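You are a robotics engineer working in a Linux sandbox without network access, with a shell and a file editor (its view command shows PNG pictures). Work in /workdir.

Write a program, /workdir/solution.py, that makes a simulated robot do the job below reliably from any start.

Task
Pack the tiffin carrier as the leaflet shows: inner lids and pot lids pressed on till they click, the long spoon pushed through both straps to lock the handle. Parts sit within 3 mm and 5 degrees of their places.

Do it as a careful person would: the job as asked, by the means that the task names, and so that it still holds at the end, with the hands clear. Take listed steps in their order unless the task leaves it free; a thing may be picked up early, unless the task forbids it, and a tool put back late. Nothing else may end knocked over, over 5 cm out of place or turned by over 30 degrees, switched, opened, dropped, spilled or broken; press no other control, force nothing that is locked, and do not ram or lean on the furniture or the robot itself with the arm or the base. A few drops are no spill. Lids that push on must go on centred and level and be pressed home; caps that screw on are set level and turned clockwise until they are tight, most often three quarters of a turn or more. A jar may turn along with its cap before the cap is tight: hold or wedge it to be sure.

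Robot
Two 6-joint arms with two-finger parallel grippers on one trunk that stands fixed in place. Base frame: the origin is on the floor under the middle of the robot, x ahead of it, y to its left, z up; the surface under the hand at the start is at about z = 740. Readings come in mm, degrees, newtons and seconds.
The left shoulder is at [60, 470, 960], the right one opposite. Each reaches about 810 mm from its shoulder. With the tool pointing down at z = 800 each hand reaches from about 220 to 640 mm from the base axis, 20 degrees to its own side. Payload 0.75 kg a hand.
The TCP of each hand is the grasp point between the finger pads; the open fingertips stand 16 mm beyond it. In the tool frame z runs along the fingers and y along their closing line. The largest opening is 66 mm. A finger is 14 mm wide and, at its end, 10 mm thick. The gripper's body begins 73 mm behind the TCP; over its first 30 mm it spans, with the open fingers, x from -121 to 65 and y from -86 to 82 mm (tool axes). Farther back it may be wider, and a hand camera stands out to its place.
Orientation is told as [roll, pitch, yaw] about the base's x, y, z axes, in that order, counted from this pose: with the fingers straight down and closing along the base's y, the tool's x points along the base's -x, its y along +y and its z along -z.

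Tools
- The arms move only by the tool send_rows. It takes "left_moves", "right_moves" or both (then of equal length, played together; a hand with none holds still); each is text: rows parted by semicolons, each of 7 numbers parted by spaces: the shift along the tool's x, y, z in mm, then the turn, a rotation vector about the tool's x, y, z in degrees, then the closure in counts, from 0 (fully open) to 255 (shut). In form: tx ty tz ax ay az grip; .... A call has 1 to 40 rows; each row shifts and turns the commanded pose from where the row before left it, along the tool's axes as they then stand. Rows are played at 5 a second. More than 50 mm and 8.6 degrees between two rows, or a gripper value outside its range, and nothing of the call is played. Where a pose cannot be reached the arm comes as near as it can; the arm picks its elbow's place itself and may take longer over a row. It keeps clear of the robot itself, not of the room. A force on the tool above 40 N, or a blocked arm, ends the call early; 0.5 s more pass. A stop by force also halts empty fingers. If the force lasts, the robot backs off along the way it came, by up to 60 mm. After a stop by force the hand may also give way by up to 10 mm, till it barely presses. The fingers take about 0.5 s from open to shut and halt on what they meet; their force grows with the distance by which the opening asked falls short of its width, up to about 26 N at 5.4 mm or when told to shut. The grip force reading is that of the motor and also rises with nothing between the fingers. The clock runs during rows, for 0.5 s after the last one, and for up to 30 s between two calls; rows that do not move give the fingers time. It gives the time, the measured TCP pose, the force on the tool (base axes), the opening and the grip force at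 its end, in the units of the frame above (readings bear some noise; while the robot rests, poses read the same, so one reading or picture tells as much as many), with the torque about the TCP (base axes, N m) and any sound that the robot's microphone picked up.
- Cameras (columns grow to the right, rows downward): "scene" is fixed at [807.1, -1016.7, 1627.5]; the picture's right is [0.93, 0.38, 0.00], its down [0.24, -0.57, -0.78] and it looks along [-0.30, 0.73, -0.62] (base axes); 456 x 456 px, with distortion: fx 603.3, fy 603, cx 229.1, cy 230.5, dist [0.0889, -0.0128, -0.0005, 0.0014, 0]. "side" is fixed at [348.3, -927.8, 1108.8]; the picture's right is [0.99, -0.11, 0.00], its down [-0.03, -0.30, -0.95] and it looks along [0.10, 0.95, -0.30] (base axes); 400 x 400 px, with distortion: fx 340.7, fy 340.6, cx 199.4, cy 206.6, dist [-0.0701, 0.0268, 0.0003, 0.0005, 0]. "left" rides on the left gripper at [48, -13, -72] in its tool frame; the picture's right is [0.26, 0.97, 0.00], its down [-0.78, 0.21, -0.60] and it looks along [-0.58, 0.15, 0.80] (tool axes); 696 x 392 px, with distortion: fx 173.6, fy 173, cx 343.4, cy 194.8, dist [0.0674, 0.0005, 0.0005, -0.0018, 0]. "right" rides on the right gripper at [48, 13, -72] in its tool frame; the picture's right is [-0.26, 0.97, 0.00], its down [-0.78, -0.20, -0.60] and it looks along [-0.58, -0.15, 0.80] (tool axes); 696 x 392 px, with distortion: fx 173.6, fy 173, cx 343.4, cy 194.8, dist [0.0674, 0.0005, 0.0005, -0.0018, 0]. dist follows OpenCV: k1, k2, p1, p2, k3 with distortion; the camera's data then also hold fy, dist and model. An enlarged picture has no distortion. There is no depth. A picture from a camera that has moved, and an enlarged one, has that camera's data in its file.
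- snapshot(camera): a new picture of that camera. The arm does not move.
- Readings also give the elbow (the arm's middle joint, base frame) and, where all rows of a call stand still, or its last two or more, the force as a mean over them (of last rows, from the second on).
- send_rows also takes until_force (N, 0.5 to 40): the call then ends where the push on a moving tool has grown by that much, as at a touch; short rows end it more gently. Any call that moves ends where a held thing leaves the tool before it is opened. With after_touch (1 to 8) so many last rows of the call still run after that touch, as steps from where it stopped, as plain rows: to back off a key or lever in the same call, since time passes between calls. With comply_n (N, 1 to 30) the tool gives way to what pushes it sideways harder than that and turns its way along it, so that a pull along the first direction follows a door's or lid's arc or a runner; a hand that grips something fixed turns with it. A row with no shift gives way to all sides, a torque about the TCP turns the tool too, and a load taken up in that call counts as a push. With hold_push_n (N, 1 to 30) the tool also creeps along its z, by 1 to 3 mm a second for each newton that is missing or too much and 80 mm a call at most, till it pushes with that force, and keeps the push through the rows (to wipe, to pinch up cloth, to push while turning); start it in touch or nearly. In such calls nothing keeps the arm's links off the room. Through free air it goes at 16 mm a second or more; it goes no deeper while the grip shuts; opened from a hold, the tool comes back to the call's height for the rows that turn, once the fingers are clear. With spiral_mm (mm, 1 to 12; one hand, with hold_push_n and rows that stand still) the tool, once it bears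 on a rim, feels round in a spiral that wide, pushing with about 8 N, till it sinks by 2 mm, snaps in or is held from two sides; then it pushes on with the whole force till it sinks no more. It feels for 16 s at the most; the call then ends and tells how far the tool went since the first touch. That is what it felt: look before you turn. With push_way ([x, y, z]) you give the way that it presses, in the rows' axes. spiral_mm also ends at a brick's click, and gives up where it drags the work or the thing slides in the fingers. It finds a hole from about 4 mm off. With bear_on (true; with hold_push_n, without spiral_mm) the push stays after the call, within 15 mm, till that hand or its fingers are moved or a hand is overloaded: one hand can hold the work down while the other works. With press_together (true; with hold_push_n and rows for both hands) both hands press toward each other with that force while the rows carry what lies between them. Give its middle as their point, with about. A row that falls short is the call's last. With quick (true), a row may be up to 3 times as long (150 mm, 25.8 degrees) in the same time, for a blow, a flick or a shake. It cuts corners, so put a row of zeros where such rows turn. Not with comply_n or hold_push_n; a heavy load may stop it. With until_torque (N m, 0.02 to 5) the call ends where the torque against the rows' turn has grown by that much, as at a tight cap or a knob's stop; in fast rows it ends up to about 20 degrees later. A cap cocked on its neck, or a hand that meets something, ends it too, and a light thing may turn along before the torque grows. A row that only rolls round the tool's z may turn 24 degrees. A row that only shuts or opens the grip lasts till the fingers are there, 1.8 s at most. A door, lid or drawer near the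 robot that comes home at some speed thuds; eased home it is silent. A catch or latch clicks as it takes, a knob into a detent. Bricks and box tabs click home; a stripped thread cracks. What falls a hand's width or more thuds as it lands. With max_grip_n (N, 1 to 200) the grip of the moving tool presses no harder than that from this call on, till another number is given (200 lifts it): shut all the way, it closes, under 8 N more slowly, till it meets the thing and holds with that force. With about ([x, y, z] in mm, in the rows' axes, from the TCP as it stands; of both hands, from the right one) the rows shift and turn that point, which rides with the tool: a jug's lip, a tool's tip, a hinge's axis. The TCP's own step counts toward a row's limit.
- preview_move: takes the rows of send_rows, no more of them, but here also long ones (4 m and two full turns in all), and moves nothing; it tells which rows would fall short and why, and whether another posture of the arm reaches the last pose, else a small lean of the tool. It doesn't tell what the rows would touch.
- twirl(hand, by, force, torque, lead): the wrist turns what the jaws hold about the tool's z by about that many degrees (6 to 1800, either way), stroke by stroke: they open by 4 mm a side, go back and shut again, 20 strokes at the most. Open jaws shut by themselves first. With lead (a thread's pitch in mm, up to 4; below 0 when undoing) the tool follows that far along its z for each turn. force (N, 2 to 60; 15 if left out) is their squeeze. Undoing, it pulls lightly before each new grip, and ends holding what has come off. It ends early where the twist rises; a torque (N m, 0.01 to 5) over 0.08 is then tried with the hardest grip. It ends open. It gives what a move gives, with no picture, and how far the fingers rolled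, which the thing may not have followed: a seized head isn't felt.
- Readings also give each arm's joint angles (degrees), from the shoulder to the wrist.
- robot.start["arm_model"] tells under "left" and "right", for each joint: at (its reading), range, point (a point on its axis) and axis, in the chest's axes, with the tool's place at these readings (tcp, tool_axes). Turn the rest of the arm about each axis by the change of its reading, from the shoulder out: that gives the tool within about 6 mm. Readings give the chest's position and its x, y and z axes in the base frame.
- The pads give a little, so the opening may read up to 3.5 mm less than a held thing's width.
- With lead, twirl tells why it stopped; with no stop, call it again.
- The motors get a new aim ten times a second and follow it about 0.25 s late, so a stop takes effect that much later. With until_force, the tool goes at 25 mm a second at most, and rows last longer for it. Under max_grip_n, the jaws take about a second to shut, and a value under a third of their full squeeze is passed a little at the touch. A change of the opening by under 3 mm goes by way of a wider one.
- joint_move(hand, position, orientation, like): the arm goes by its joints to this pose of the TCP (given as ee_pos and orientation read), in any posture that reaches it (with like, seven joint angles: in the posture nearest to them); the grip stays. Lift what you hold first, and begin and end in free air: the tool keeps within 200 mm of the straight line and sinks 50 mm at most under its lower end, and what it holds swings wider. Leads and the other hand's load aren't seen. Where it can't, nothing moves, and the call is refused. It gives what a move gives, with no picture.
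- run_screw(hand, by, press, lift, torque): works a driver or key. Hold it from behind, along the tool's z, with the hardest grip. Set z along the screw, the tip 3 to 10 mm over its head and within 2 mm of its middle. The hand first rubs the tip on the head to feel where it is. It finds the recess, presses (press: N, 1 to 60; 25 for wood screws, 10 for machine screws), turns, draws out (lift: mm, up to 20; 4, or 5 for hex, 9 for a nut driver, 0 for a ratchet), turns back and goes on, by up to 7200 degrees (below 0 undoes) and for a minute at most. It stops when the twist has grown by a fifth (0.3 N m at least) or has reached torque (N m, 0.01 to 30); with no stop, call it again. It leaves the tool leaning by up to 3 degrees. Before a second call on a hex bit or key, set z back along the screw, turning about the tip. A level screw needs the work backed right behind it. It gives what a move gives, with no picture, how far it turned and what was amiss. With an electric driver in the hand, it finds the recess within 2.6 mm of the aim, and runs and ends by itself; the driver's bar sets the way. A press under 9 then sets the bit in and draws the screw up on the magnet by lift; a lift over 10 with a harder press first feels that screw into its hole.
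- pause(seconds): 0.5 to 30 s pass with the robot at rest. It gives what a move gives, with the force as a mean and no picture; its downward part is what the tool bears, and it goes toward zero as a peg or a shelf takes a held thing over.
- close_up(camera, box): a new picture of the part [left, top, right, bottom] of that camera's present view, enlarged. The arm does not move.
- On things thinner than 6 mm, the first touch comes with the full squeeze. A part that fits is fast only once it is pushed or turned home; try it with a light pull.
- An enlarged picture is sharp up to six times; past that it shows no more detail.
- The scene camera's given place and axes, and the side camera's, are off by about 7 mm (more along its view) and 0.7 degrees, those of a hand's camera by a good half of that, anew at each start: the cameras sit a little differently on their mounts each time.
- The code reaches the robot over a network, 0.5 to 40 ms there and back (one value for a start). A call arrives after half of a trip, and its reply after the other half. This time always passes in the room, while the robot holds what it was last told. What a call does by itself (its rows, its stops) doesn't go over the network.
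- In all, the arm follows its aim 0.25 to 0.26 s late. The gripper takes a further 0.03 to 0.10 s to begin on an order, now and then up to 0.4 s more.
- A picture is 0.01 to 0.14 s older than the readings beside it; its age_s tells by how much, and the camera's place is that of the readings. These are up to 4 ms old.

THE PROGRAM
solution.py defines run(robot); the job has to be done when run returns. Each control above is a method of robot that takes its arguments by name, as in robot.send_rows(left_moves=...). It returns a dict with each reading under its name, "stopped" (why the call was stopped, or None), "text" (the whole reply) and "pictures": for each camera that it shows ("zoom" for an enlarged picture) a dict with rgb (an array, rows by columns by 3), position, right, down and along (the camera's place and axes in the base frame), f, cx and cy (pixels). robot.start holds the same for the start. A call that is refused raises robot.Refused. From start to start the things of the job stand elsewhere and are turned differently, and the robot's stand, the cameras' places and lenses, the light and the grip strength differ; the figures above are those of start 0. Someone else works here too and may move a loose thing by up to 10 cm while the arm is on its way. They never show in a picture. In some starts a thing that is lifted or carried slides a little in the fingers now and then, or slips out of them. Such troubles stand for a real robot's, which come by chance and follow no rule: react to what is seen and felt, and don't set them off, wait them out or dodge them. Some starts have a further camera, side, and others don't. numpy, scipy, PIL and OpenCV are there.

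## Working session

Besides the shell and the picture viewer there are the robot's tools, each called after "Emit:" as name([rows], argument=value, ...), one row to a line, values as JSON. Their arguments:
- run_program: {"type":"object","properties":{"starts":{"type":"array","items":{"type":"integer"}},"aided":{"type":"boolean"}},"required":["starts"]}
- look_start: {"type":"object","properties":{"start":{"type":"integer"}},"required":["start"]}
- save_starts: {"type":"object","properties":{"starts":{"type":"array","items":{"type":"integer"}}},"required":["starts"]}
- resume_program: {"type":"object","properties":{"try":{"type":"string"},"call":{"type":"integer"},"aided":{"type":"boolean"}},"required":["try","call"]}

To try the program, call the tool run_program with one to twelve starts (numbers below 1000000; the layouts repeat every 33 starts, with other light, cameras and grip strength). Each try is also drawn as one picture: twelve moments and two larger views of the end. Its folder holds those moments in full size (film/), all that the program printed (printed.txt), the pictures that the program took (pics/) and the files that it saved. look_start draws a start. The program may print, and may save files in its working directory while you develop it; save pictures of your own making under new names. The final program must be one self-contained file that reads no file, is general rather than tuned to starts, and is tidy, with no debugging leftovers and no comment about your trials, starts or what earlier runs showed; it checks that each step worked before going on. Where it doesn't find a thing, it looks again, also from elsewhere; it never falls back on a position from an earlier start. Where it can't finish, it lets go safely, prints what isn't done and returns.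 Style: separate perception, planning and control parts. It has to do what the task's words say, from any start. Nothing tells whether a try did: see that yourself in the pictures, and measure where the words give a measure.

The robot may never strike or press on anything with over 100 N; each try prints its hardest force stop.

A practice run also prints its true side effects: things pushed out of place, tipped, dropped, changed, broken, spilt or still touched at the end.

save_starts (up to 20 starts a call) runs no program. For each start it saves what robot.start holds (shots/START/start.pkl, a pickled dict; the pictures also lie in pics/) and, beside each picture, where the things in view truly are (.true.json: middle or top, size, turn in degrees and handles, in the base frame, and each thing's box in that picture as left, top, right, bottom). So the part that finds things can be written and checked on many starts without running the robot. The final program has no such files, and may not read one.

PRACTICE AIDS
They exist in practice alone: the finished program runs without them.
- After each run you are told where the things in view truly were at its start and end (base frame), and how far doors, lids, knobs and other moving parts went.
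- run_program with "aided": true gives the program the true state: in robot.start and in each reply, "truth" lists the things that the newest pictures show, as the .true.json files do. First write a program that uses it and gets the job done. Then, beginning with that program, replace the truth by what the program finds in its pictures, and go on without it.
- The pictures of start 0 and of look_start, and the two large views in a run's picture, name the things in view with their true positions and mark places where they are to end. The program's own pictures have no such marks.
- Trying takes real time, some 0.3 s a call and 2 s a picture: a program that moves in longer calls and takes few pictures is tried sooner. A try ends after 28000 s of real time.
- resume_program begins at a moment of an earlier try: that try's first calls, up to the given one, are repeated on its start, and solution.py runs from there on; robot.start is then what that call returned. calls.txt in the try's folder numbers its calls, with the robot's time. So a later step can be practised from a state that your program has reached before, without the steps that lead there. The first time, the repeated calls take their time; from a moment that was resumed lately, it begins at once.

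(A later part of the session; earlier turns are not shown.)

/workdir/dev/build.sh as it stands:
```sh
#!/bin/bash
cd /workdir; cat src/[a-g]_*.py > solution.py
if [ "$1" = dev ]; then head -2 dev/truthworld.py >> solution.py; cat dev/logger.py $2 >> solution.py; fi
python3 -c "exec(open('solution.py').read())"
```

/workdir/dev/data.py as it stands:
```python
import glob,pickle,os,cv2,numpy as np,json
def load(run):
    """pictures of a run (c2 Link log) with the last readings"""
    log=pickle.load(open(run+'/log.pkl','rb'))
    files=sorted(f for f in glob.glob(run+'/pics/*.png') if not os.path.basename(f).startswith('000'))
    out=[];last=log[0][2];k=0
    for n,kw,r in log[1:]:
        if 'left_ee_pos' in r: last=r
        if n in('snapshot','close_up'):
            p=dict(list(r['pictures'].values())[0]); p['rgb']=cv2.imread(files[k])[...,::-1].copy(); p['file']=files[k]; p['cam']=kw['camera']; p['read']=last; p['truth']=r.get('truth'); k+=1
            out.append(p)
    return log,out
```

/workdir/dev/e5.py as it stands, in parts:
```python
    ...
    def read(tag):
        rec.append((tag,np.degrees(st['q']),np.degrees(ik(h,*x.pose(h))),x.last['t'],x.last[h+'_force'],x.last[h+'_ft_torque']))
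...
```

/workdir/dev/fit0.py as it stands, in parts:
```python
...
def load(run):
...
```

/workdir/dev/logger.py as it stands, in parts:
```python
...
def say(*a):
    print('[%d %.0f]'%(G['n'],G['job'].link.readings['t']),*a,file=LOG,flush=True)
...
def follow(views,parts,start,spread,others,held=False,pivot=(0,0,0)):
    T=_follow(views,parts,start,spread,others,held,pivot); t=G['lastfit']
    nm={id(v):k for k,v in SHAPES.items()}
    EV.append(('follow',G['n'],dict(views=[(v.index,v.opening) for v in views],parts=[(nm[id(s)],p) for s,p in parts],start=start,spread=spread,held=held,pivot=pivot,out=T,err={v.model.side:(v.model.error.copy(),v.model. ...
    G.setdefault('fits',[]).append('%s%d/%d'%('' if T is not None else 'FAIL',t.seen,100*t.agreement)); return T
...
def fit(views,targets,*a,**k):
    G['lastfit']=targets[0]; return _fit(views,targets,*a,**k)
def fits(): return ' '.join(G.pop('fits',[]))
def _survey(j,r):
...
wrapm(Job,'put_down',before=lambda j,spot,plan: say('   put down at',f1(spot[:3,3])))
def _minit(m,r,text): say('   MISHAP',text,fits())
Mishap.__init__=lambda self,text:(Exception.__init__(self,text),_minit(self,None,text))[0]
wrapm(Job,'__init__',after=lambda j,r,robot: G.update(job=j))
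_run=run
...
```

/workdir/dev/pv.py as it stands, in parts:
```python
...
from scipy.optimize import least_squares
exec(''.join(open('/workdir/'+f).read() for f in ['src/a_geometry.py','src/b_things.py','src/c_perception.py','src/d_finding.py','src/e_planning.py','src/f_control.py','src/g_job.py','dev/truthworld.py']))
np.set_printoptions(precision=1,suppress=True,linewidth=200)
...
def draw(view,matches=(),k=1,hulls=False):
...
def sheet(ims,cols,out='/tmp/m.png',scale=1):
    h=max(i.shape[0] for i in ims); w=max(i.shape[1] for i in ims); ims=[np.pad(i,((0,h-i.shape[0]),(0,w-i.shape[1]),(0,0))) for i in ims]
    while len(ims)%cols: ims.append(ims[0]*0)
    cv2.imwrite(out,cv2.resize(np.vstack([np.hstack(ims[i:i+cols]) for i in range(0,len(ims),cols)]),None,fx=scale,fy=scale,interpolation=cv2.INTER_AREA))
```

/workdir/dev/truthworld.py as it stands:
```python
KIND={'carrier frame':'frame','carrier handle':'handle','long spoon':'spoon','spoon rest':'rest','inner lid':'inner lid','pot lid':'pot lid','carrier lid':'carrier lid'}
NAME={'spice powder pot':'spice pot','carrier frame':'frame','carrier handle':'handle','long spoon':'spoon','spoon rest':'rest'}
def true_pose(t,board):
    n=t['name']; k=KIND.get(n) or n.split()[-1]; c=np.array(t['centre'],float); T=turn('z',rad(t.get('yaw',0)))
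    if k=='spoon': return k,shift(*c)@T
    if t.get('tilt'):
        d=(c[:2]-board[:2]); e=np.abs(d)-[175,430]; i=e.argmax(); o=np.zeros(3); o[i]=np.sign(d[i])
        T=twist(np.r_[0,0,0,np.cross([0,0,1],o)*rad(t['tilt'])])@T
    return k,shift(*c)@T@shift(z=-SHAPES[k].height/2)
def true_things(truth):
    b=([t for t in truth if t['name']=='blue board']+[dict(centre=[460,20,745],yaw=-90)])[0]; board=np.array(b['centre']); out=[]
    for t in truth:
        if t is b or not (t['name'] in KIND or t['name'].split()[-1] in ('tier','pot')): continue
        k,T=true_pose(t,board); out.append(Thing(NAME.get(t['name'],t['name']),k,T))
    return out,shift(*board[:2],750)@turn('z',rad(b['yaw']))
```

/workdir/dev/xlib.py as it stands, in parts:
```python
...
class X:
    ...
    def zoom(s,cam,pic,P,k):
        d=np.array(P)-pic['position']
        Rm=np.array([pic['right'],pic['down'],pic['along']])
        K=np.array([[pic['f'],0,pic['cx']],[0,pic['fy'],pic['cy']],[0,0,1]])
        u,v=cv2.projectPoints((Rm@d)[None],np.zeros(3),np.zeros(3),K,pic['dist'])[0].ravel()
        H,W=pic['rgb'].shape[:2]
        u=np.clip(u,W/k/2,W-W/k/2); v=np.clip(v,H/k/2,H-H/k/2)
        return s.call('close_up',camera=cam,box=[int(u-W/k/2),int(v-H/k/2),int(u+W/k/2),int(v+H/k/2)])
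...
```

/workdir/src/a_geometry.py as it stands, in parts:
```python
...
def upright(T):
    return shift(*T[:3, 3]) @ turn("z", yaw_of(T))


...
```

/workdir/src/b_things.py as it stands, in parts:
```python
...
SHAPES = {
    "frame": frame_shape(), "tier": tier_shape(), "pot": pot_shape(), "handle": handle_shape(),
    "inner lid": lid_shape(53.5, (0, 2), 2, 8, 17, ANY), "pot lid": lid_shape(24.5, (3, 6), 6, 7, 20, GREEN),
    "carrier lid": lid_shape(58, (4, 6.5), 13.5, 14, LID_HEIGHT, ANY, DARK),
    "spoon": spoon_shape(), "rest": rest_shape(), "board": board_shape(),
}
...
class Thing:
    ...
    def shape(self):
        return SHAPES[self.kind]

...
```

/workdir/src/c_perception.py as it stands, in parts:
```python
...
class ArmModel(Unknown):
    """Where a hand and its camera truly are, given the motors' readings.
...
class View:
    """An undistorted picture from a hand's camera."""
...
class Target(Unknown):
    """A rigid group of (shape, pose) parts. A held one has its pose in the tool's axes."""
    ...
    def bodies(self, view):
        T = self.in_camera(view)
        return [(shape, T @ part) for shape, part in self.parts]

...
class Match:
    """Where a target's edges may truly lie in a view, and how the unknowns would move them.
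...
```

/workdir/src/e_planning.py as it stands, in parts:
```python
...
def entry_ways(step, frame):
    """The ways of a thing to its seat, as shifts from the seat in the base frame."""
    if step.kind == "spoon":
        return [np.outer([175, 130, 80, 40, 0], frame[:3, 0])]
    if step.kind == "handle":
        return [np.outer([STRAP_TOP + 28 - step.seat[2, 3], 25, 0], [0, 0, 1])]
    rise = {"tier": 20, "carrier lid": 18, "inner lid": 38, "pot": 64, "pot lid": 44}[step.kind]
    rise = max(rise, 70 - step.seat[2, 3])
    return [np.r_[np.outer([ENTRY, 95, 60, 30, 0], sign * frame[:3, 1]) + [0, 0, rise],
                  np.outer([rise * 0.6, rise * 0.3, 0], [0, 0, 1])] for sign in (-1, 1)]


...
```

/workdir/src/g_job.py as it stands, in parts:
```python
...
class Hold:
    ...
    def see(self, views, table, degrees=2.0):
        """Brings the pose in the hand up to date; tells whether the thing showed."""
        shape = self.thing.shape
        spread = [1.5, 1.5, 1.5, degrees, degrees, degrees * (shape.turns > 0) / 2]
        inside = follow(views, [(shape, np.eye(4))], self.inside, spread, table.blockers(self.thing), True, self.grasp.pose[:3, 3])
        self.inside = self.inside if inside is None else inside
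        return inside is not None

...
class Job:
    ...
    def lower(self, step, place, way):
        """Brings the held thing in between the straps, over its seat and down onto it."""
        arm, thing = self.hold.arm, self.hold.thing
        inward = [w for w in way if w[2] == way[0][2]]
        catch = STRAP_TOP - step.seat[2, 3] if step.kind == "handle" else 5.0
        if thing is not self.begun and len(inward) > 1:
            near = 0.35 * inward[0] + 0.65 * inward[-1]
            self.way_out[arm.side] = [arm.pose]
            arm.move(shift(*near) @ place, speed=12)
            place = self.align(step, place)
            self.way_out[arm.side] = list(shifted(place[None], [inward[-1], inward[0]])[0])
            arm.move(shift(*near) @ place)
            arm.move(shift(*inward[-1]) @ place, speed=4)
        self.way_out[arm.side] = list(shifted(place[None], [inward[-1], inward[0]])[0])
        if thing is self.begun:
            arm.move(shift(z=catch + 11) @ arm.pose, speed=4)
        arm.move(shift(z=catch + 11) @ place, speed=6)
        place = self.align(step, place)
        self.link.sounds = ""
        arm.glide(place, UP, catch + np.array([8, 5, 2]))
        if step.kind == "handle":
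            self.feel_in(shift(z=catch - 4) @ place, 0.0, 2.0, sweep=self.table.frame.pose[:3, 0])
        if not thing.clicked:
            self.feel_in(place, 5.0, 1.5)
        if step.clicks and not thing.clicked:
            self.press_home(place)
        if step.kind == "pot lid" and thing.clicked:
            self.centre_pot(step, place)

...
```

View /tmp/m.png

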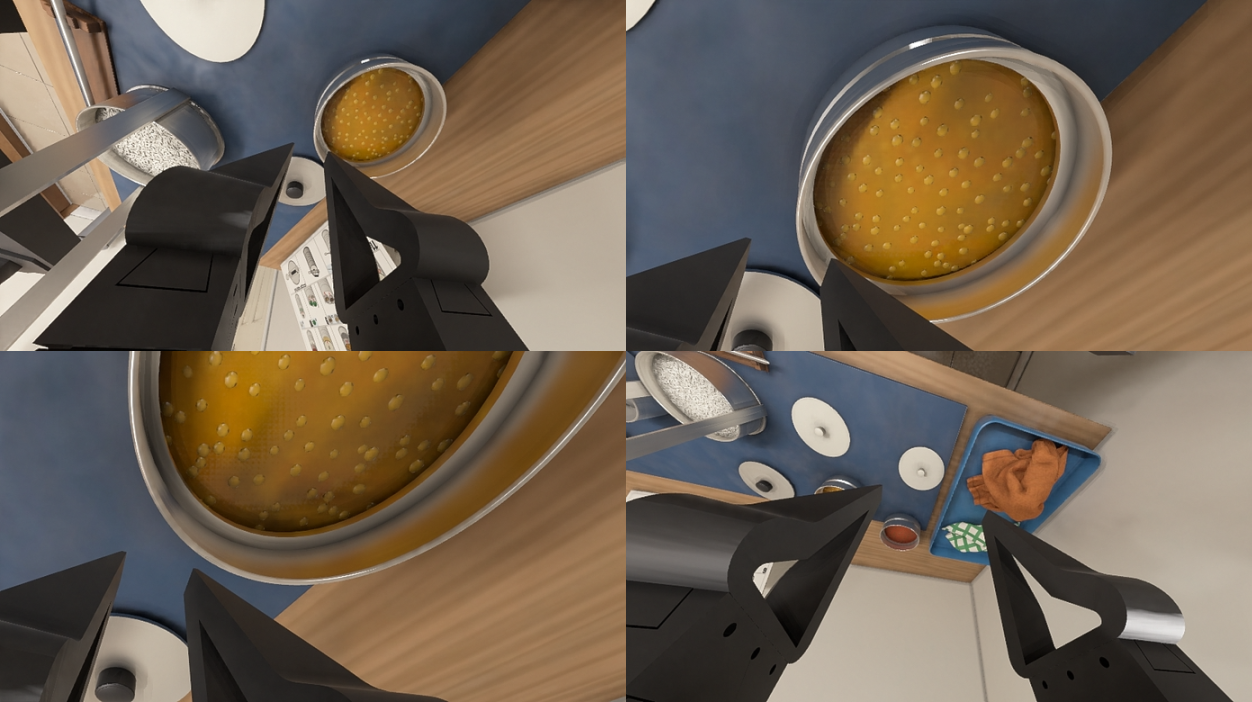

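```bash
cd /workdir && python3 - <<'E'
import re
def sub(f,a,b,n=1):
    s=open(f).read(); assert a in s,(f,a); open(f,'w').write(s.replace(a,b,n))
sub('src/e_planning.py','''    """The ways of a thing to its seat, as shifts from the seat in the base frame."""
''','''    """The ways of a thing to its seat, as shifts from the seat in the base frame."""
    frame = upright(frame)
''')
sub('src/g_job.py','spread = [1.5, 1.5, 1.5, degrees, degrees, degrees * (shape.turns > 0) / 2]','spread = [1.5, 1.5, 1.5, degrees, degrees, degrees]')
sub('src/g_job.py','near = 0.35 * inward[0] + 0.65 * inward[-1]','near = 0.27 * inward[0] + 0.73 * inward[-1]')
sub('dev/logger.py',"def _minit(m,r,text): say('   MISHAP',text,fits())","""def _minit(m,r,text):
    say('   MISHAP',text,fits()); G['mis']=G.get('mis',0)+1
    if G['mis']>3: raise RuntimeError('too many mishaps')""")
sub('dev/logger.py',"def fits(): return ' '.join(G.pop('fits',[]))","def fits(): return ' '.join(G.pop('fits',[])[-6:])")
E
dev/build.sh dev
```

```text
(no output)
```

Emit:
run_program(starts=[0,18,3,4], aided=true)

```text
start 0: the program ran to its end; ended at 642 s after 413 calls; force stops 0; side effects: none; picture: runs/020_start0/film.png
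truly, at the start (base frame, mm): carrier frame middle [415.0, 20.0, 875.0], turned -90.0 degrees; rice tier middle [550.0, -140.0, 777.0], turned -90.0 degrees; dal tier middle [585.0, 168.0, 777.0], turned 100.0 degrees; rasam tier middle [633.0, 373.0, 777.0], turned 9.0 degrees; empty tier middle [400.0, -140.0, 777.0], turned -90.0 degrees; spice powder pot middle [515.0, -255.0, 762.0], turned -90.0 degrees; cashew pot middle [528.0, -404.0, 762.0], turned 162.0 degrees; carrier lid middle [570.0, 20.0, 764.0], turned -90.0 degrees; carrier handle middle [335.0, -280.0, 777.0], turned -90.0 degrees; long spoon middle [312.0, 28.0, 768.0], turned -90.0 degrees; inner lid middle [400.0, 180.0, 758.0], turned -90.0 degrees; inner lid middle [430.0, 393.0, 758.0], turned -3.0 degrees; pot lid middle [377.0, -415.0, 758.0], turned -106.0 degrees; pot lid middle [425.0, -255.0, 760.0], turned -90.0 degrees; spoon rest middle [312.0, 45.0, 760.0], turned -90.0 degrees; blue board middle [460.0, 20.0, 745.0], turned -90.0 degrees
truly, at the end (base frame, mm): carrier frame middle [411.0, 18.0, 875.0], turned -93.0 degrees; rice tier middle [411.0, 18.0, 781.0], turned -82.0 degrees; dal tier middle [410.0, 19.0, 830.0], turned 66.0 degrees; rasam tier middle [410.0, 19.0, 879.0], turned -31.0 degrees; empty tier middle [400.0, -140.0, 777.0], turned -90.0 degrees; spice powder pot middle [515.0, -255.0, 762.0], turned -90.0 degrees; cashew pot middle [528.0, -404.0, 762.0], turned 162.0 degrees; carrier lid middle [570.0, 20.0, 764.0], turned -90.0 degrees; carrier handle middle [335.0, -280.0, 777.0], turned -90.0 degrees; long spoon middle [312.0, 28.0, 768.0], turned -90.0 degrees; inner lid middle [410.0, 19.0, 843.0], turned -79.0 degrees; inner lid middle [430.0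, 393.0, 758.0], turned -3.0 degrees; pot lid middle [377.0, -416.0, 758.0], turned -106.0 degrees; pot lid middle [425.0, -255.0, 760.0], turned -90.0 degrees; spoon rest middle [312.0, 45.0, 760.0], turned -90.0 degrees; blue board middle [460.0, 20.0, 745.0], turned -90.0 degrees
dal tier: the dal tier does not show on the carrier
dal tier's inner lid: the carrier is not where it was
rasam tier: the carrier is not where it was
File "solution.py", line 1918, in pack
    if self.attempt(step):
       ~~~~~~~~~~~~^^^^^^
  File "solution.py", line 1702, in attempt
    return self.inspect(step, self.arms[plan.side])
           ~~~~~~~~~~~~^^^^^^^^^^^^^^^^^^^^^^^^^^^^
  File "solution.py", line 1973, in new
    r=old(self,*a,**k)
  File "solution.py", line 1879, in inspect
    raise Mishap(f"the {step.name} does not show on the carrier")
          ~~~~~~^^^^^^^^^^^^^^^^^^^^^^^^^^^^^^^^^^^^^^^^^^^^^^^^^
  File "solution.py", line 2033, in <lambda>
    Mishap.__init__=lambda self,text:(Exception.__init__(self,text),_minit(self,None,text))[0]
                                                                    ~~~~~~^^^^^^^^^^^^^^^^
  File "solution.py", line 2032, in _minit
    if G['mis']>3: raise RuntimeError('too many mishaps')
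                   ^^^^^^^^^^^^^^^^^^^^^^^^^^^^^^^^^^^^^^
RuntimeError: too many mishaps

start 18: the program ran to its end; ended at 527 s after 312 calls; force stops 0; side effects: none; picture: runs/020_start18/film.png
truly, at the start (base frame, mm): carrier frame middle [415.0, -30.0, 875.0], turned -90.0 degrees; rice tier middle [550.0, -190.0, 777.0], turned -90.0 degrees; dal tier middle [550.0, 130.0, 777.0], turned -90.0 degrees; rasam tier middle [559.0, 309.0, 777.0], turned -131.0 degrees; empty tier middle [400.0, -190.0, 777.0], turned -90.0 degrees; spice powder pot middle [605.0, -323.0, 762.0], turned 134.0 degrees; cashew pot middle [534.0, -409.0, 762.0], turned 112.0 degrees; carrier lid middle [570.0, -30.0, 764.0], turned -90.0 degrees; carrier handle middle [335.0, -330.0, 777.0], turned -90.0 degrees; long spoon middle [312.0, -22.0, 768.0], turned -90.0 degrees; inner lid middle [400.0, 130.0, 758.0], turned -90.0 degrees; inner lid middle [329.0, 348.0, 758.0], turned 172.0 degrees; pot lid middle [447.0, -440.0, 760.0], turned 33.0 degrees; pot lid middle [425.0, -305.0, 760.0], turned -90.0 degrees; spoon rest middle [312.0, -5.0, 760.0], turned -90.0 degrees; blue board middle [460.0, -30.0, 745.0], turned -90.0 degrees
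truly, at the end (base frame, mm): carrier frame middle [411.0, -30.0, 875.0], turned -86.0 degrees; rice tier middle [410.0, -30.0, 781.0], turned -69.0 degrees; dal tier middle [410.0, -30.0, 830.0], turned -98.0 degrees; rasam tier middle [559.0, 309.0, 777.0], turned -131.0 degrees; empty tier middle [400.0, -190.0, 777.0], turned -90.0 degrees; spice powder pot middle [605.0, -323.0, 762.0], turned 134.0 degrees; cashew pot middle [534.0, -409.0, 762.0], turned 112.0 degrees; carrier lid middle [570.0, -30.0, 764.0], turned -90.0 degrees; carrier handle middle [335.0, -330.0, 777.0], turned -90.0 degrees; long spoon middle [312.0, -22.0, 768.0], turned -90.0 degrees; inner lid middle [400.0, 130.0, 758.0], turned -90.0 degrees; inner lid middle [329.0, 348.0, 758.0], turned 172.0 degrees; pot lid middle [447.0, -440.0, 760.0], turned 33.0 degrees; pot lid middle [425.0, -305.0, 760.0], turned -90.0 degrees; spoon rest middle [312.0, -5.0, 760.0], turned -90.0 degrees; blue board middle [460.0, -30.0, 745.0], turned -90.0 degrees
dal tier: the dal tier does not show on the carrier
dal tier: the dal tier does not show on the carrier
dal tier: the dal tier does not show on the carrier
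File "solution.py", line 1918, in pack
    if self.attempt(step):
       ~~~~~~~~~~~~^^^^^^
  File "solution.py", line 1702, in attempt
    return self.inspect(step, self.arms[plan.side])
           ~~~~~~~~~~~~^^^^^^^^^^^^^^^^^^^^^^^^^^^^
  File "solution.py", line 1973, in new
    r=old(self,*a,**k)
  File "solution.py", line 1879, in inspect
    raise Mishap(f"the {step.name} does not show on the carrier")
          ~~~~~~^^^^^^^^^^^^^^^^^^^^^^^^^^^^^^^^^^^^^^^^^^^^^^^^^
  File "solution.py", line 2033, in <lambda>
    Mishap.__init__=lambda self,text:(Exception.__init__(self,text),_minit(self,None,text))[0]
                                                                    ~~~~~~^^^^^^^^^^^^^^^^
  File "solution.py", line 2032, in _minit
    if G['mis']>3: raise RuntimeError('too many mishaps')
                   ^^^^^^^^^^^^^^^^^^^^^^^^^^^^^^^^^^^^^^
RuntimeError: too many mishaps

start 3: the program ran to its end; ended at 579 s after 350 calls; force stops 0; side effects: tiffin dal lid is still touched; picture: runs/020_start3/film.png
truly, at the start (base frame, mm): carrier frame middle [415.0, 20.0, 875.0], turned -90.0 degrees; rice tier middle [550.0, -140.0, 777.0], turned -90.0 degrees; dal tier middle [550.0, 180.0, 777.0], turned -90.0 degrees; rasam tier middle [587.0, 319.0, 777.0], turned 86.0 degrees; empty tier middle [400.0, -140.0, 777.0], turned -90.0 degrees; spice powder pot middle [515.0, -255.0, 762.0], turned -90.0 degrees; cashew pot middle [517.0, -325.0, 762.0], turned 111.0 degrees; carrier lid middle [570.0, 20.0, 764.0], turned -90.0 degrees; carrier handle middle [335.0, -280.0, 777.0], turned -90.0 degrees; long spoon middle [312.0, 28.0, 768.0], turned -90.0 degrees; inner lid middle [400.0, 180.0, 758.0], turned -90.0 degrees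; inner lid middle [337.0, 393.0, 758.0], turned 172.0 degrees; pot lid middle [425.0, -335.0, 760.0], turned -90.0 degrees; pot lid middle [425.0, -255.0, 760.0], turned -90.0 degrees; spoon rest middle [312.0, 45.0, 760.0], turned -90.0 degrees; blue board middle [460.0, 20.0, 745.0], turned -90.0 degrees
truly, at the end (base frame, mm): carrier frame middle [415.0, 17.0, 875.0], turned -93.0 degrees; rice tier middle [414.0, 16.0, 781.0], turned -85.0 degrees; dal tier middle [415.0, 17.0, 830.0], turned -118.0 degrees; rasam tier middle [587.0, 319.0, 777.0], turned 86.0 degrees; empty tier middle [400.0, -140.0, 777.0], turned -90.0 degrees; spice powder pot middle [515.0, -255.0, 762.0], turned -90.0 degrees; cashew pot middle [517.0, -325.0, 762.0], turned 111.0 degrees; carrier lid middle [570.0, 20.0, 764.0], turned -90.0 degrees; carrier handle middle [335.0, -280.0, 777.0], turned -90.0 degrees; long spoon middle [312.0, 28.0, 768.0], turned -90.0 degrees; inner lid middle [288.0, 19.0, 887.0], turned -80.0 degrees; inner lid middle [337.0, 393.0, 758.0], turned 172.0 degrees; pot lid middle [425.0, -335.0, 760.0], turned -90.0 degrees; pot lid middle [425.0, -255.0, 760.0], turned -90.0 degrees; spoon rest middle [312.0, 45.0, 760.0], turned -90.0 degrees; blue board middle [460.0, 20.0, 745.0], turned -90.0 degrees
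rice tier: the carrier is not where it was
dal tier: the dal tier does not show on the carrier
dal tier's inner lid: the carrier is not where it was
ile "solution.py", line 1918, in pack
    if self.attempt(step):
       ~~~~~~~~~~~~^^^^^^
  File "solution.py", line 1701, in attempt
    self.insert(step, plan)
    ~~~~~~~~~~~^^^^^^^^^^^^
  File "solution.py", line 1798, in insert
    place = self.align(step, place)
  File "solution.py", line 1973, in new
    r=old(self,*a,**k)
  File "solution.py", line 1787, in align
    raise Mishap("the carrier is not where it was")
          ~~~~~~^^^^^^^^^^^^^^^^^^^^^^^^^^^^^^^^^^^
  File "solution.py", line 2033, in <lambda>
    Mishap.__init__=lambda self,text:(Exception.__init__(self,text),_minit(self,None,text))[0]
                                                                    ~~~~~~^^^^^^^^^^^^^^^^
  File "solution.py", line 2032, in _minit
    if G['mis']>3: raise RuntimeError('too many mishaps')
                   ^^^^^^^^^^^^^^^^^^^^^^^^^^^^^^^^^^^^^^
RuntimeError: too many mishaps

start 4: the program ran to its end; ended at 582 s after 334 calls; force stops 0; side effects: none; picture: runs/020_start4/film.png
truly, at the start (base frame, mm): carrier frame middle [465.0, 120.0, 875.0], turned -90.0 degrees; rice tier middle [600.0, -40.0, 777.0], turned -90.0 degrees; dal tier middle [668.0, 287.0, 777.0], turned -135.0 degrees; rasam tier middle [630.0, 453.0, 777.0], turned -96.0 degrees; empty tier middle [459.0, -20.0, 777.0], turned -96.0 degrees; spice powder pot middle [345.0, -44.0, 762.0], turned 86.0 degrees; cashew pot middle [553.0, -270.0, 762.0], turned -12.0 degrees; carrier lid middle [620.0, 120.0, 764.0], turned -90.0 degrees; carrier handle middle [385.0, -180.0, 777.0], turned -90.0 degrees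; long spoon middle [362.0, 128.0, 768.0], turned -90.0 degrees; inner lid middle [450.0, 280.0, 758.0], turned -90.0 degrees; inner lid middle [479.0, 455.0, 758.0], turned -81.0 degrees; pot lid middle [466.0, -302.0, 760.0], turned 10.0 degrees; pot lid middle [475.0, -155.0, 760.0], turned -90.0 degrees; spoon rest middle [362.0, 145.0, 760.0], turned -90.0 degrees; blue board middle [510.0, 120.0, 745.0], turned -90.0 degrees
truly, at the end (base frame, mm): carrier frame middle [468.0, 123.0, 875.0], turned -93.0 degrees; rice tier middle [468.0, 123.0, 781.0], turned -118.0 degrees; dal tier middle [467.0, 123.0, 830.0], turned -173.0 degrees; rasam tier middle [630.0, 453.0, 777.0], turned -96.0 degrees; empty tier middle [459.0, -20.0, 777.0], turned -96.0 degrees; spice powder pot middle [345.0, -44.0, 762.0], turned 86.0 degrees; cashew pot middle [553.0, -270.0, 762.0], turned -12.0 degrees; carrier lid middle [620.0, 120.0, 764.0], turned -90.0 degrees; carrier handle middle [385.0, -180.0, 777.0], turned -90.0 degrees; long spoon middle [362.0, 128.0, 768.0], turned -90.0 degrees; inner lid middle [450.0, 280.0, 758.0], turned -90.0 degrees; inner lid middle [479.0, 455.0, 758.0], turned -81.0 degrees; pot lid middle [466.0, -302.0, 760.0], turned 10.0 degrees; pot lid middle [475.0, -155.0, 760.0], turned -90.0 degrees; spoon rest middle [362.0, 145.0, 760.0], turned -90.0 degrees; blue board middle [510.0, 120.0, 745.0], turned -90.0 degrees
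rice tier: the carrier is not where it was
rice tier: the carrier is not where it was
dal tier: the carrier is not where it was
File "solution.py", line 1918, in pack
    if self.attempt(step):
       ~~~~~~~~~~~~^^^^^^
  File "solution.py", line 1702, in attempt
    return self.inspect(step, self.arms[plan.side])
           ~~~~~~~~~~~~^^^^^^^^^^^^^^^^^^^^^^^^^^^^
  File "solution.py", line 1973, in new
    r=old(self,*a,**k)
  File "solution.py", line 1879, in inspect
    raise Mishap(f"the {step.name} does not show on the carrier")
          ~~~~~~^^^^^^^^^^^^^^^^^^^^^^^^^^^^^^^^^^^^^^^^^^^^^^^^^
  File "solution.py", line 2033, in <lambda>
    Mishap.__init__=lambda self,text:(Exception.__init__(self,text),_minit(self,None,text))[0]
                                                                    ~~~~~~^^^^^^^^^^^^^^^^
  File "solution.py", line 2032, in _minit
    if G['mis']>3: raise RuntimeError('too many mishaps')
                   ^^^^^^^^^^^^^^^^^^^^^^^^^^^^^^^^^^^^^^
RuntimeError: too many mishaps
```

```bash
cd /workdir && grep -v -E "glide|bear|^\S+ \S+     [a-z]" runs/020_start3/log.txt | cut -c1-220; cat > dev/rep.py <<'E'
# replay of logged follow() calls
exec(open('/workdir/dev/pv.py').read())
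import pickle,glob,re
class Run:
    def __init__(s,name):
        s.d='/workdir/runs/'+name; s.ev=pickle.load(open(s.d+'/events.pkl','rb'))
        s.files=sorted(glob.glob(s.d+'/pics/*zoom.png'),key=lambda f:int(re.findall(r'(\d+)_zoom',f)[0]))
        s.pics={e['index']:e for k,n,e in s.ev if k=='pic'}; s.fol=[(n,e) for k,n,e in s.ev if k=='follow']
    def view(s,i,opening,err):
        p=dict(s.pics[i]); p['rgb']=cv2.imread(s.files[i-1])[...,::-1]
        m=ArmModel(p['cam'],err[p['cam']][1]); m.error=err[p['cam']][0].copy(); v=View(p,m,opening); v.index=i; v.truth=p['truth']; return v
    def case(s,e):
        views=[s.view(i,o,e['err']) for i,o in e['views']]
        parts=[(SHAPES[k],p) for k,p in e['parts']]
        others=[Target([(SHAPES[k],p) for k,p in ps],T,np.zeros(6),h) for ps,T,h in e['others']]
        return views,parts,others
def shown(views,t,others):
    return [Match(v,t,[b for o in [t,*others] for b in o.bodies(v)],[t],6) for v in views]
if __name__=='__main__':
    ims=[]
    for name in sys.argv[1:]:
        r=Run(name)
        for n,e in r.fol:
            if e['out'] is None and len(e['views'])<6:
                views,parts,others=r.case(e); t=Target(parts,e['start'],np.array(e['spread'],float),e['held'],e['pivot']); fit(views,[t],others); m=shown(views,t,others)
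                print(name,n,[k for k,_ in e['parts']],t.seen,'%.2f'%t.agreement,t.error[:3],deg(t.error[3:]))
                ims+=[draw(v,m) for v in views[:2]]
    sheet(ims[:12],2,scale=1)
E
python3 dev/rep.py 020_start3
```

```text
[37 58] survey missing [] board (464.5 23.2) l(-0.5 -0.3 -0.3 3.1 0.7 -0.8)(-1.8 0.9 -6.3) r(0.6 -0.0 -0.2 -0.7 -1.9 -1.7)(-2.8 3.5 2.1)
[37 58] == pick rice tier right rating 30 tilt 8 heading 75>90 
[49 100]    grasp: seen-survey (1.5 0.2 0.6) tool err (1.4 -0.3 1.7) width 3.5 70/95 136/97
[52 103]    lifted hand(-0.1 -1.4 -0.7)(-0.8 -0.2 0.5) lean 0.8/1 w 3.5 43/88
[55 109]    MISHAP the carrier is not where it was 84/98 FAIL42/57
[55 109]    put down at (558.5 -131.9 750.0)
[99 178] survey missing [] board (464.5 23.2) l(-0.5 -0.3 -0.3 3.1 0.7 -0.8)(-1.8 0.9 -6.3) r(0.6 -0.0 -0.2 -0.7 -1.9 -1.7)(-2.8 3.5 2.1)
[99 178] == pick rice tier right rating 30 tilt 8 heading 75>90 
[111 210]    grasp: seen-survey (0.1 -0.2 1.0) tool err (1.4 0.2 1.2) width 3.6 43/79 1447/86 70/88 135/93
[114 213]    lifted hand(0.1 0.1 -1.3)(1.0 -0.8 0.8) lean 0.6/2 w 3.4 43/88
[117 219]    align rel (-131.3 -1.8 75.5) ERR(-3.3 0.2 2.5) hand(-3.8 1.2 0.6)(1.1 2.6 -0.1) lean 1.9/1 fr (419.3 22.7 750.0) 0.1 -89.8 88/100 30/76
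[120 221]    align rel (-32.4 -1.1 67.0) ERR(-1.4 -0.1 3.0) hand(-0.4 -0.1 0.1)(-0.1 0.3 -0.0) lean 0.4/1 fr (417.4 23.7 749.7) 0.4 -90.0 86/93 70/82
[125 227]    align rel (-1.1 0.7 13.2) ERR(-2.1 0.7 0.2) hand(0.3 -0.1 -0.2)(-0.2 -0.2 -0.1) lean 0.7/1 fr (418.0 23.0 753.1) 0.1 -90.2 86/80 114/93
[136 238]    inspect False (-0.2 -1.1 -2.5) 0.4 TRUE(1.0 -1.0 0.0) tilt 0 frame (415.0 20.0) -90.0 275/92 246/83
[136 238] == pick rice tier left rating 32 tilt 1 heading -105>-106 again
[150 264]    grasp: seen-survey (3.1 -0.6 -2.1) tool err (1.6 2.1 0.2) width 4.1 87/79 149/87
[154 266]    align rel (-1.2 -1.9 19.7) ERR(-0.2 0.1 -0.3) hand(0.0 -1.5 -0.4)(0.7 0.2 1.5) lean 0.6/1 fr (420.4 21.7 750.7) 0.2 -91.8 82/85 114/97
[165 277]    inspect True (-0.3 -1.2 -1.9) 0.4 TRUE(0.0 -1.0 -0.0) tilt 0 frame (415.0 19.0) -91.0 290/96 266/96
[165 277] == pick dal tier left rating 32 tilt 1 heading -75>-107 
[178 298]    grasp: seen-survey (1.6 -0.5 -0.3) tool err (0.4 0.3 1.1) width 3.6 69/100 132/100
[181 302]    lifted hand(-0.2 -1.7 -0.2)(-0.4 0.1 1.2) lean 0.2/1 w 3.6 43/100
[184 308]    align rel (-126.2 4.4 29.4) ERR(-1.2 -0.7 -1.6) hand(-0.0 0.0 -0.2)(-0.3 0.1 -0.2) lean 0.8/1 fr (420.0 22.5 750.4) 0.1 -91.5 86/82 100/83
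[187 311]    align rel (-35.3 1.5 19.8) ERR(-0.3 0.4 -0.2) hand(0.2 0.1 -0.2)(0.1 -0.1 0.0) lean 0.2/1 fr (420.1 22.4 750.0) 0.1 -91.4 86/94 32/90
[192 315]    align rel (0.8 -0.4 15.7) ERR(-0.4 0.5 -1.3) hand(0.4 0.8 -0.7)(0.9 -0.3 0.1) lean 1.1/1 fr (420.0 22.8 750.8) 0.2 -91.9 86/95 164/90
[203 324]    MISHAP the dal tier does not show on the carrier FAIL429/58
[240 382] survey missing [] board (464.5 23.2) l(-0.5 -0.3 -0.3 3.1 0.7 -0.8)(-1.8 0.9 -6.3) r(0.6 -0.0 -0.2 -0.7 -1.9 -1.7)(-2.8 3.5 2.1)
[240 382] == pick dal tier left rating 32 tilt 0 heading -107>-106 again
[253 422]    grasp: seen-survey (1.3 -1.4 -0.6) tool err (2.4 1.9 0.3) width 2.8 1930/71 35/100 96/96
[257 424]    align rel (-2.9 -1.0 16.4) ERR(-1.7 0.6 -1.6) hand(-0.1 -2.5 0.1)(0.7 0.5 2.0) lean 0.9/1 fr (419.7 20.2 752.3) 0.4 -91.7 80/95 213/89
[268 434]    inspect True (0.5 0.3 -2.2) 0.1 TRUE(-0.2 0.7 -0.0) tilt 0 frame (415.0 17.0) -93.0 536/67 229/90
[268 434] == pick inner lid left rating 23 tilt 40 heading 0>-2 
[281 452]    grasp: seen-survey (0.6 2.0 0.6) tool err (-0.6 -0.5 0.6) width 14.3 66/100 121/100
[284 456]    lifted hand(1.0 -0.4 0.2)(-0.5 0.2 -0.2) lean 0.4/0 w 14.3 38/100
[287 460]    MISHAP the carrier is not where it was 76/100 FAIL16/100
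[287 460]    put down at (573.0 173.4 750.0)
[331 530] survey missing [] board (464.5 23.2) l(-0.5 -0.3 -0.3 3.1 0.7 -0.8)(-1.8 0.9 -6.3) r(0.6 -0.0 -0.2 -0.7 -1.9 -1.7)(-2.8 3.5 2.1)
[331 530] == pick inner lid left rating 23 tilt 41 heading -0>-2 
[344 569]    grasp: seen-survey (0.2 1.8 1.1) tool err (-0.7 0.3 1.2) width 14.1 38/100 1936/70 66/100 118/100
[347 572]    lifted hand(1.5 0.3 0.4)(-0.1 -0.5 0.2) lean 0.4/1 w 14.1 38/97
[350 579]    MISHAP the carrier is not where it was 76/100 FAIL14/100
[350 579] end cpu 126
020_start3 55 ['frame'] 42 0.57 [ 0.4  0.1 -0. ] [-0.  -0.  -0.6]
020_start3 203 ['frame', 'tier'] 422 0.60 [ 0.5 -0.7  3.3] [0.5 0.3 1.3]
020_start3 287 ['frame', 'tier', 'tier'] 14 1.00 [-0.3  0.8  1.5] [0.1 0.  0. ]
020_start3 350 ['frame', 'tier', 'tier'] 16 1.00 [0.2 0.8 1.2] [ 0.1 -0.   0. ]
```

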